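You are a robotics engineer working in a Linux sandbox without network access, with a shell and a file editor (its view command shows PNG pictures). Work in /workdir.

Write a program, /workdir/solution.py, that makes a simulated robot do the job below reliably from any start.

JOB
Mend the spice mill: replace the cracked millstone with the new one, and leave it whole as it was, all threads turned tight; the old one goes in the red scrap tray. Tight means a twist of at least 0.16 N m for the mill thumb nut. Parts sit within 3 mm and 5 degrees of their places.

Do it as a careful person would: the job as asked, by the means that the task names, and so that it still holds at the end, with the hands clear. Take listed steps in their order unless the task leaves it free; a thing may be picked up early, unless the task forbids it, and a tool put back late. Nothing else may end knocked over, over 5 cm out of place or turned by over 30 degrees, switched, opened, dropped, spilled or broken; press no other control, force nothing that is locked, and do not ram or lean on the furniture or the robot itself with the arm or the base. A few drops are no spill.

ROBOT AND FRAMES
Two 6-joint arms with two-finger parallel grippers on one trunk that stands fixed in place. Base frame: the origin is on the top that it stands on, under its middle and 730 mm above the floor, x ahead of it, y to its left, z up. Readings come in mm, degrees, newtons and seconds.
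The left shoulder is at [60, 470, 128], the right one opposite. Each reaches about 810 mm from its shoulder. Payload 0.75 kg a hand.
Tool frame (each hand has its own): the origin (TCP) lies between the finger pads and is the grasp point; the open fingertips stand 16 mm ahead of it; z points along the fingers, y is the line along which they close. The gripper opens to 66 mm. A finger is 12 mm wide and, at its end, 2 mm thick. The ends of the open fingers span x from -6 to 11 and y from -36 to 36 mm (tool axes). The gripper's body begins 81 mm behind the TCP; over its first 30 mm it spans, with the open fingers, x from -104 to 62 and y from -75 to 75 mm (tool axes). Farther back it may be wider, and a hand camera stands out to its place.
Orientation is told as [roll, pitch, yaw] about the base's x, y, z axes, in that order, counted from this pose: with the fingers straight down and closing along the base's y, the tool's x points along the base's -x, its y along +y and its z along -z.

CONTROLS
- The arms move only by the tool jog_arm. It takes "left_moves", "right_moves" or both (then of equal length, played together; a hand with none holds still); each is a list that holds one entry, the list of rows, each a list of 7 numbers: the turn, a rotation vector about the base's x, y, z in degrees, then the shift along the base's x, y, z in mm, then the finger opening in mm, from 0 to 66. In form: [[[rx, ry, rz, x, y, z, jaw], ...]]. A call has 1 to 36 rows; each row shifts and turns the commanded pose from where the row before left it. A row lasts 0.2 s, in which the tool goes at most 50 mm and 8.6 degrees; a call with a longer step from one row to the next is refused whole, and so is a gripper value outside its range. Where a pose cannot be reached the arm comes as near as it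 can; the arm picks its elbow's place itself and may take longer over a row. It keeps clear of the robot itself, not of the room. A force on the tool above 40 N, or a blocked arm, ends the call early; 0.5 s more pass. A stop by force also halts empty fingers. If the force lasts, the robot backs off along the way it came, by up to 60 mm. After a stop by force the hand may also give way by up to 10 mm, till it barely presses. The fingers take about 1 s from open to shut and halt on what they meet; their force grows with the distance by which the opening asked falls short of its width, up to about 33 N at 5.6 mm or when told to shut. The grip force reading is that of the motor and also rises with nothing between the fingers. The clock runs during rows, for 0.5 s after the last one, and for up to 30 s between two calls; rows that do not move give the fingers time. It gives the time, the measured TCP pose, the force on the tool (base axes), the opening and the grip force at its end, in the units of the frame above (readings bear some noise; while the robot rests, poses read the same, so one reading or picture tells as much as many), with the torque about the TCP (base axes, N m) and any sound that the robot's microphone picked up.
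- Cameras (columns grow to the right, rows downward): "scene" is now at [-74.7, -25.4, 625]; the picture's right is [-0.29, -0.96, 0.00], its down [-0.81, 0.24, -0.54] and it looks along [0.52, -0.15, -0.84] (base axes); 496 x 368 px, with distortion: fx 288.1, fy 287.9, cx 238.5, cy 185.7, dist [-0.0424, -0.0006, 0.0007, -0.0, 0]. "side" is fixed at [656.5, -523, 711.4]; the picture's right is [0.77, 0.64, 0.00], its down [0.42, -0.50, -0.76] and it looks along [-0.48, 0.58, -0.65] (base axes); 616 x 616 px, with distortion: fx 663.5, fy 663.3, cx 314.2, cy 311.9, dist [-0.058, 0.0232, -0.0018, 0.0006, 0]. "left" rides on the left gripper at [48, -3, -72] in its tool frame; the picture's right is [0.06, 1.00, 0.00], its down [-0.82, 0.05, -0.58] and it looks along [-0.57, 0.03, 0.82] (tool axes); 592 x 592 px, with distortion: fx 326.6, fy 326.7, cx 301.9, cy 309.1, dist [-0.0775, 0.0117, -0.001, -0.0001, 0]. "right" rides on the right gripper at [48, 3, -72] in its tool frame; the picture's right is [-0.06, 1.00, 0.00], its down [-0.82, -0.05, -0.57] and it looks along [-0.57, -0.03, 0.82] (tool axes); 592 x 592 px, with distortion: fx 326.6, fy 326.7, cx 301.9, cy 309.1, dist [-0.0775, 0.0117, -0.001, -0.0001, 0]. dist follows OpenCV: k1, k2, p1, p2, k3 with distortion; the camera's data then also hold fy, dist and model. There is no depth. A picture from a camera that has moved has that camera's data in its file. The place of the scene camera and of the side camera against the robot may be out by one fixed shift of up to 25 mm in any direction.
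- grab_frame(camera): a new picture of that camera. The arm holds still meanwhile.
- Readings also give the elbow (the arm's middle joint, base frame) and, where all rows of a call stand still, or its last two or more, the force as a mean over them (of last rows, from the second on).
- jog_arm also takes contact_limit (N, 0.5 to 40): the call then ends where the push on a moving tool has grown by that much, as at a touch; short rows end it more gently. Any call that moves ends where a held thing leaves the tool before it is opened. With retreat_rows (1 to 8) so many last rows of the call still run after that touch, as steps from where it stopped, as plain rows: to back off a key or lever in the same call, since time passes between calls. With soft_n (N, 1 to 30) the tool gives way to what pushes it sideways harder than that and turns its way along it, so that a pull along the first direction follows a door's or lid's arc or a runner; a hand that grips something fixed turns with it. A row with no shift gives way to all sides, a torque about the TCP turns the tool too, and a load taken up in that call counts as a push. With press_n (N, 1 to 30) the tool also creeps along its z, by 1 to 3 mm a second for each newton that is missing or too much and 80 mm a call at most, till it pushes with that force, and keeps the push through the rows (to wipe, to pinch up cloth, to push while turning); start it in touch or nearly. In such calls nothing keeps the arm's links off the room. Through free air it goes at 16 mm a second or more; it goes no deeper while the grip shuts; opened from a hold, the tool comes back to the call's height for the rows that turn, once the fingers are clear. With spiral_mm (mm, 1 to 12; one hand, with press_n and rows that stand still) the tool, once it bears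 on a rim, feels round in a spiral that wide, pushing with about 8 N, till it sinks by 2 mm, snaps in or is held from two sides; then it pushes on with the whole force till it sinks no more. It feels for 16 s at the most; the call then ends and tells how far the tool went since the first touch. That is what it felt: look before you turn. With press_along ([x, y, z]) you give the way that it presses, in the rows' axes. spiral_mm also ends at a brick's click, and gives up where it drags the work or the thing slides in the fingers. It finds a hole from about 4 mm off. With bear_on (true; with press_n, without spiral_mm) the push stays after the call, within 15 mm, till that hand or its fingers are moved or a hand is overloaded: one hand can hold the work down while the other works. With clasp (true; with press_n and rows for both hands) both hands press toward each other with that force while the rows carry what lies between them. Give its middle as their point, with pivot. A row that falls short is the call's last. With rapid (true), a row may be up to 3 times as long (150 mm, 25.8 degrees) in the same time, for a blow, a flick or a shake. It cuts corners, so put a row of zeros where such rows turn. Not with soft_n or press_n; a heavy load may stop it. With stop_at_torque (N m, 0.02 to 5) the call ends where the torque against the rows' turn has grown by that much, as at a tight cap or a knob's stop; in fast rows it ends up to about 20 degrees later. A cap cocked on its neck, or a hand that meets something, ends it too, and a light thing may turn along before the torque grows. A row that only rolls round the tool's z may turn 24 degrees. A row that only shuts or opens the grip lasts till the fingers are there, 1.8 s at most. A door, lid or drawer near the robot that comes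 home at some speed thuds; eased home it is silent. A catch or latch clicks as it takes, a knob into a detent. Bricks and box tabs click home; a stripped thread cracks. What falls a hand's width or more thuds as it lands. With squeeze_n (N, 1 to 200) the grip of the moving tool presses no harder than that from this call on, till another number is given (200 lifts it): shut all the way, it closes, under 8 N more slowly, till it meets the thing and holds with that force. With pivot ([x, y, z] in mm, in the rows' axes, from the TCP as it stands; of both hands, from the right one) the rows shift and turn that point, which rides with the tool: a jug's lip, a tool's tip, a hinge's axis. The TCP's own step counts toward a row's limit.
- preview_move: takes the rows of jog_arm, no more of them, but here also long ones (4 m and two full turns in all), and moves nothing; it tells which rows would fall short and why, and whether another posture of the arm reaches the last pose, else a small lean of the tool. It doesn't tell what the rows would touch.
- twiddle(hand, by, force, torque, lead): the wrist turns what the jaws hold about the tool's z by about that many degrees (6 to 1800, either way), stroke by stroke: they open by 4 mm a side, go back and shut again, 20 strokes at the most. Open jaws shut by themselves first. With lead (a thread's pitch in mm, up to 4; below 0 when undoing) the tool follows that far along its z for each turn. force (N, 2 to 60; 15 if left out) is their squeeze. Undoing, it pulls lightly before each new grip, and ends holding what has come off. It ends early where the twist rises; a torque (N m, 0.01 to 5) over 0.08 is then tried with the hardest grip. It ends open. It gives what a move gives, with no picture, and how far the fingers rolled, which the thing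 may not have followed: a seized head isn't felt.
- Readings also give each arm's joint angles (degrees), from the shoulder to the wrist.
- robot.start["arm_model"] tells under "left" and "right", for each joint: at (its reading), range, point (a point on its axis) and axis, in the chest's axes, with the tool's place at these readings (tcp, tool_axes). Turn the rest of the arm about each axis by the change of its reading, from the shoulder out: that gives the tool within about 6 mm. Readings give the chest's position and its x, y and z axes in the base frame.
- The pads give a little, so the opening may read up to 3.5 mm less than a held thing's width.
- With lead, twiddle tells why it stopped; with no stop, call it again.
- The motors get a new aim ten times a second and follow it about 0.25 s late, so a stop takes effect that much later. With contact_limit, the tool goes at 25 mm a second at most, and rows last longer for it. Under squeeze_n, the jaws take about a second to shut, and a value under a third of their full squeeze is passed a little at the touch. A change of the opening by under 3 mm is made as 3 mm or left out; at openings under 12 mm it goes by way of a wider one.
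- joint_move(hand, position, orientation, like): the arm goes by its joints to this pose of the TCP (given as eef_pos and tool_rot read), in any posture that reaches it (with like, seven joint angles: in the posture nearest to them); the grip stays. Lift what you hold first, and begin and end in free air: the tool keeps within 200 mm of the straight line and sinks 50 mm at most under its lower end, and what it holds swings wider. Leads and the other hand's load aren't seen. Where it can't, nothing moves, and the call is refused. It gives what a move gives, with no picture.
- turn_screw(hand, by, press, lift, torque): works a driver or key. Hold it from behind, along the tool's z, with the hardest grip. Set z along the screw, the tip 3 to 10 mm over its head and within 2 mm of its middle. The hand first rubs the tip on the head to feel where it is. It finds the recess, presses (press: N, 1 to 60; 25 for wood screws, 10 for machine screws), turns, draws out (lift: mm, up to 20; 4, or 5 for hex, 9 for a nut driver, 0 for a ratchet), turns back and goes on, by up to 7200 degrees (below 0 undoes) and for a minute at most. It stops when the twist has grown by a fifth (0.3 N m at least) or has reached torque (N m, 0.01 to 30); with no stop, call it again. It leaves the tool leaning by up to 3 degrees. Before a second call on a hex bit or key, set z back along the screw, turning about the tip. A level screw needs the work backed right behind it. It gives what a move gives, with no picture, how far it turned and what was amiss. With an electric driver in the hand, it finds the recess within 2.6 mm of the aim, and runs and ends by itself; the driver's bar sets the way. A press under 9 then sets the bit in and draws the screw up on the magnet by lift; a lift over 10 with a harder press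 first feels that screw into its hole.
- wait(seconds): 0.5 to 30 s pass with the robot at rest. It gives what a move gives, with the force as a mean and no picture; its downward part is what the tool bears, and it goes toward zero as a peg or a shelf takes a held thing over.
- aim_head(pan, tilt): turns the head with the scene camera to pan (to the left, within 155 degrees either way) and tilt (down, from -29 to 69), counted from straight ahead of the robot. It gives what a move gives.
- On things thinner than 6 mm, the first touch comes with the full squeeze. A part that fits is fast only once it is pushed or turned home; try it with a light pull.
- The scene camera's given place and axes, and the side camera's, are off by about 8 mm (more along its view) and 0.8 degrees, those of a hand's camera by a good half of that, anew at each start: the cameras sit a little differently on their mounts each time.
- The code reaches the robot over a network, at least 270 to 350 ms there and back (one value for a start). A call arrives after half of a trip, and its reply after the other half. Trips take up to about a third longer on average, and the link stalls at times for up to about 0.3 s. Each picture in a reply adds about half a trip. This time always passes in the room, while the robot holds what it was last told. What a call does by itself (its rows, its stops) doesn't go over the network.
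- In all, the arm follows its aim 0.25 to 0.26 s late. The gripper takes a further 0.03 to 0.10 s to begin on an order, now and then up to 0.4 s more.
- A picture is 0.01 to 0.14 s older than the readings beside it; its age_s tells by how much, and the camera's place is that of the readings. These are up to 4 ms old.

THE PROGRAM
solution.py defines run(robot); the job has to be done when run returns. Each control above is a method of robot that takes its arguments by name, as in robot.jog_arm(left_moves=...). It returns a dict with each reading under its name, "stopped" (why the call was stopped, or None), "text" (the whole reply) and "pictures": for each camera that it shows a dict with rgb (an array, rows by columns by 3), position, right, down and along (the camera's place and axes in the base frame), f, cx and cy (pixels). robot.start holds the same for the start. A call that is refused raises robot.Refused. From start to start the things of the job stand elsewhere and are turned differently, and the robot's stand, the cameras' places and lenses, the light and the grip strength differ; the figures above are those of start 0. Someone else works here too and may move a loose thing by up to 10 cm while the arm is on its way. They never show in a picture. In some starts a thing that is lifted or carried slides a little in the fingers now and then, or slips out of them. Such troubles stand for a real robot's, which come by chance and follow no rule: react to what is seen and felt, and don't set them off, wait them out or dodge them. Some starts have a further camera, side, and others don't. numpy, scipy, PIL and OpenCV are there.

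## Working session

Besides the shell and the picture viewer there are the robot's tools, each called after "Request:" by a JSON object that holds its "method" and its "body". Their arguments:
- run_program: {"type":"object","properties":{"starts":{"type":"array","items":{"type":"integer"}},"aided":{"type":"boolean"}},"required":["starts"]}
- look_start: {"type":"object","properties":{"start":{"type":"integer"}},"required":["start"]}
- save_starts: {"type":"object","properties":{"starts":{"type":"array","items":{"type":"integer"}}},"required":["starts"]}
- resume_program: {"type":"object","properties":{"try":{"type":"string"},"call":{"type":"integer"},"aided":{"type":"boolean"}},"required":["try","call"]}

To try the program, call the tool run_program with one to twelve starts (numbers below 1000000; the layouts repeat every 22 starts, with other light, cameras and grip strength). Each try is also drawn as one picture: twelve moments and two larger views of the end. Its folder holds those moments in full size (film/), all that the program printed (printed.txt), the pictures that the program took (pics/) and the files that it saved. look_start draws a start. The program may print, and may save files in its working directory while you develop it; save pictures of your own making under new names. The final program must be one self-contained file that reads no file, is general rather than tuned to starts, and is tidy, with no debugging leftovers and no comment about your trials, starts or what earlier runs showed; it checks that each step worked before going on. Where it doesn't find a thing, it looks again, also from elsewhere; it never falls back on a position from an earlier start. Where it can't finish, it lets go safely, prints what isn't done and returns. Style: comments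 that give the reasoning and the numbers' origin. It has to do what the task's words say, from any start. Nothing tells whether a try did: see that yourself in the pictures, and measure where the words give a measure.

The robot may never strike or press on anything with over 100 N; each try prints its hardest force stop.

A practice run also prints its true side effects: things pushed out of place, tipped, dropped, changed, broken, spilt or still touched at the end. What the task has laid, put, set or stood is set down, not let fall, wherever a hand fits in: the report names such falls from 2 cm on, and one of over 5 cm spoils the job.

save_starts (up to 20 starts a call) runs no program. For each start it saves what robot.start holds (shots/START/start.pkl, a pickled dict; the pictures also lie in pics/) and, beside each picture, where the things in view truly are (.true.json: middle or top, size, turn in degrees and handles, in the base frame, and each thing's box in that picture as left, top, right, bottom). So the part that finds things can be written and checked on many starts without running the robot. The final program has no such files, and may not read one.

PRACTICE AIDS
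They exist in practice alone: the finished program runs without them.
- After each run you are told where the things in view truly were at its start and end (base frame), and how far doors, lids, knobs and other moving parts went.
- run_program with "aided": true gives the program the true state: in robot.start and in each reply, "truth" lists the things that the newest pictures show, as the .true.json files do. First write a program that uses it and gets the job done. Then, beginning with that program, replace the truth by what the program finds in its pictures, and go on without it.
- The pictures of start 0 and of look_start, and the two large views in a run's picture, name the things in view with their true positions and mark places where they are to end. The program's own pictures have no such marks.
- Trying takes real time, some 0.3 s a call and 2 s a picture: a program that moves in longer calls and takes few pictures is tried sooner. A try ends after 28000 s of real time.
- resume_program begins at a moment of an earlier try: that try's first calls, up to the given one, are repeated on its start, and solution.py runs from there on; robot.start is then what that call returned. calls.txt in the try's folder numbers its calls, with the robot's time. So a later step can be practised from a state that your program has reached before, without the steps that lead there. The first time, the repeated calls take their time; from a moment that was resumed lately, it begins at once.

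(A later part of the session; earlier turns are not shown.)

View /workdir/tmp/m1.png

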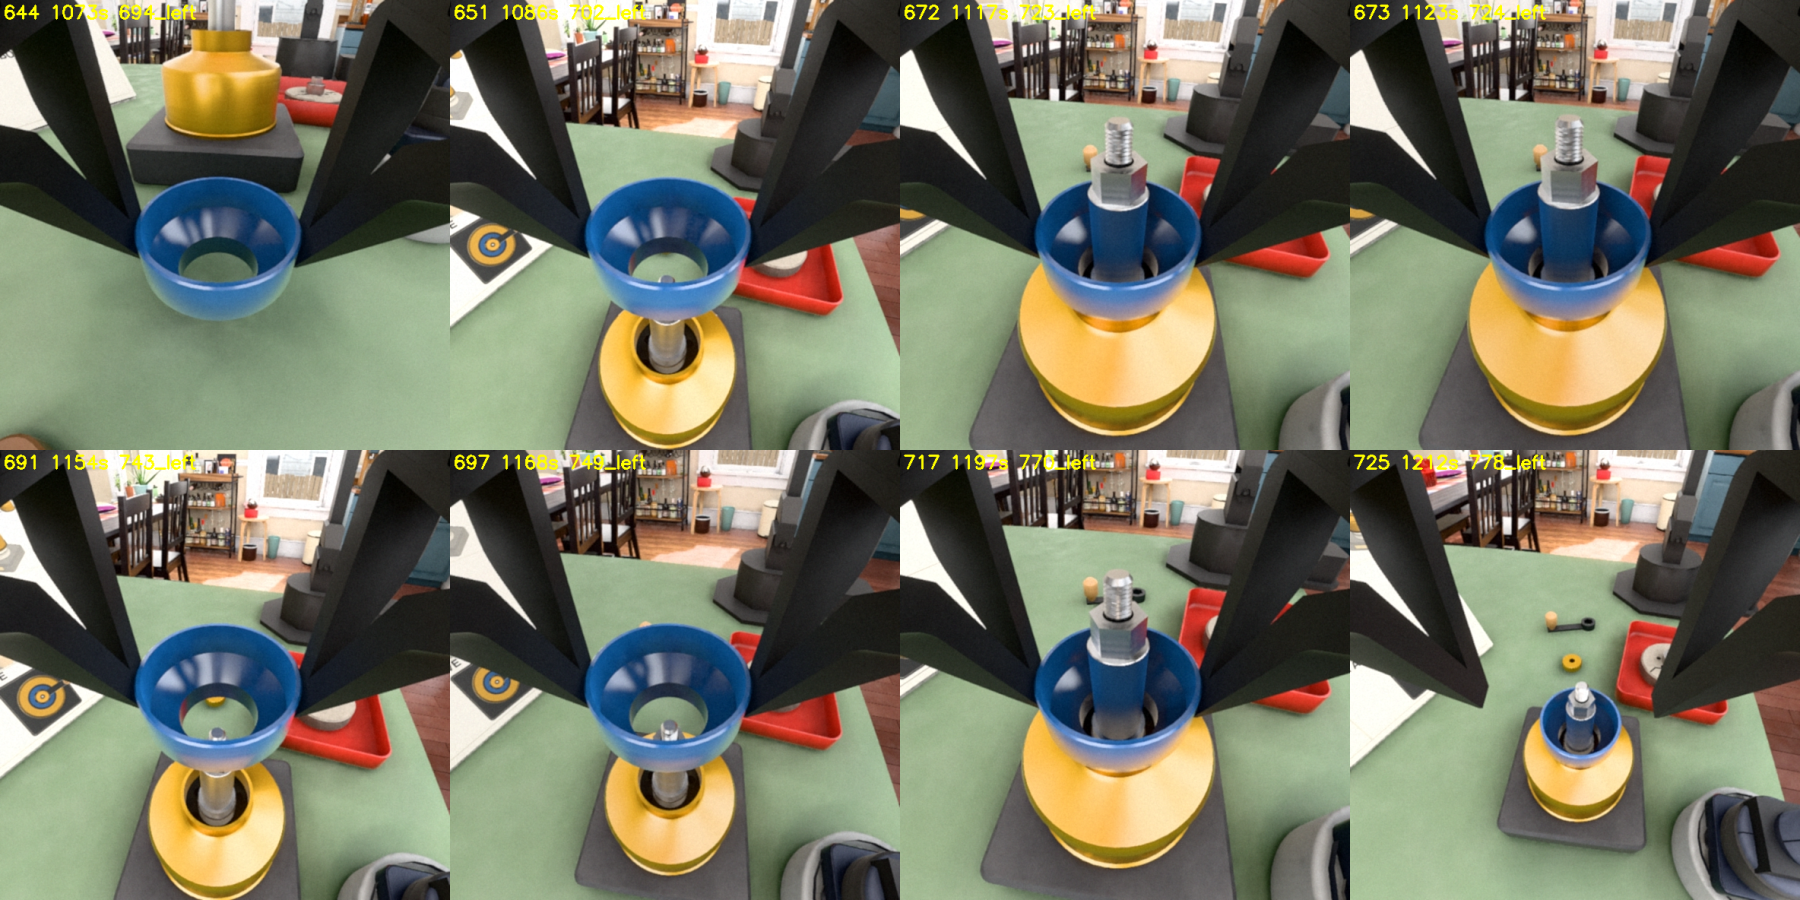

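View /workdir/tmp/m2.png

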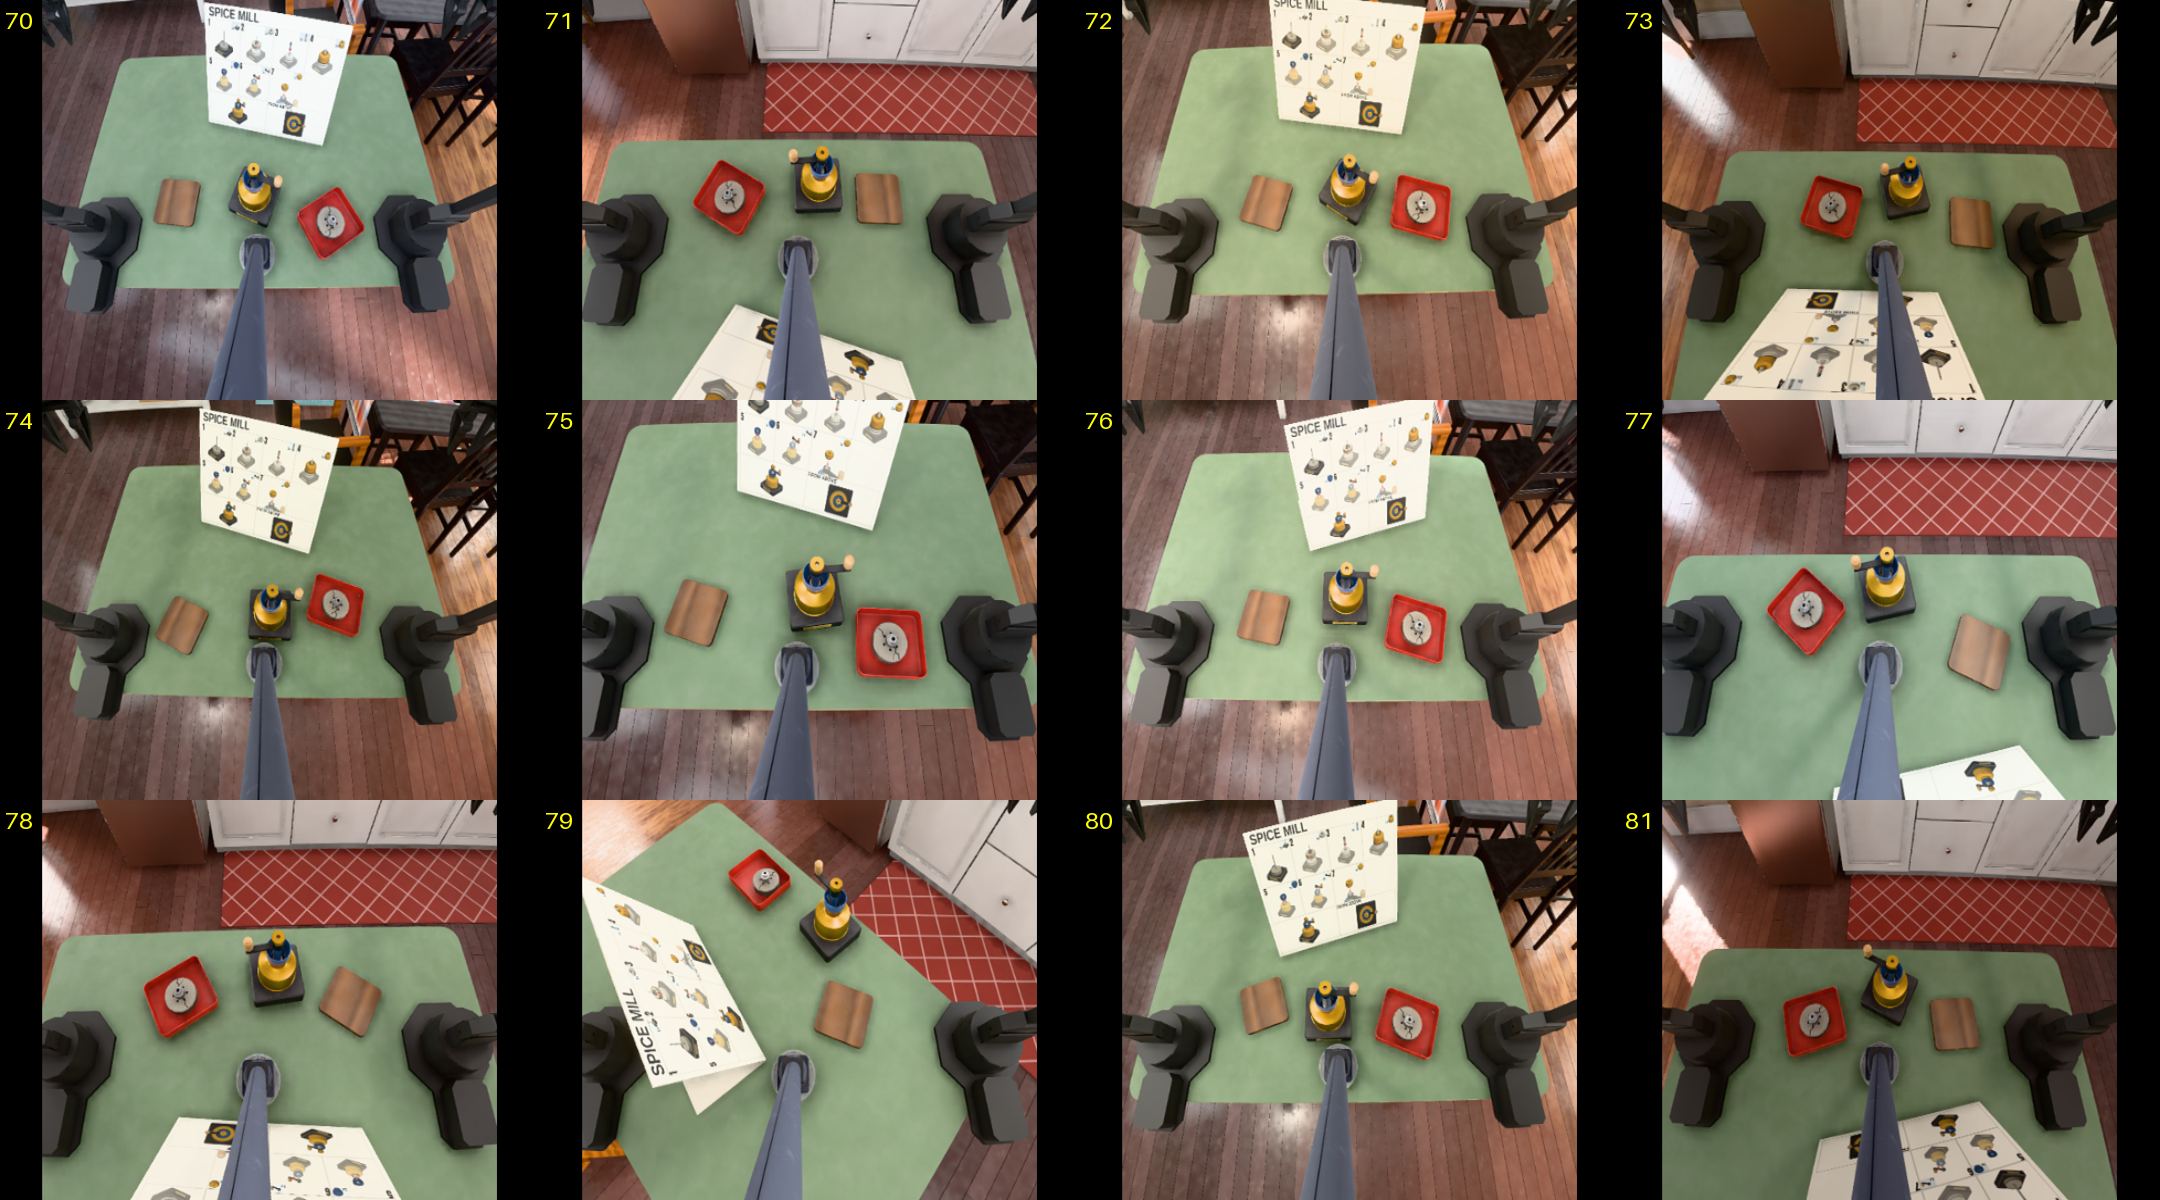

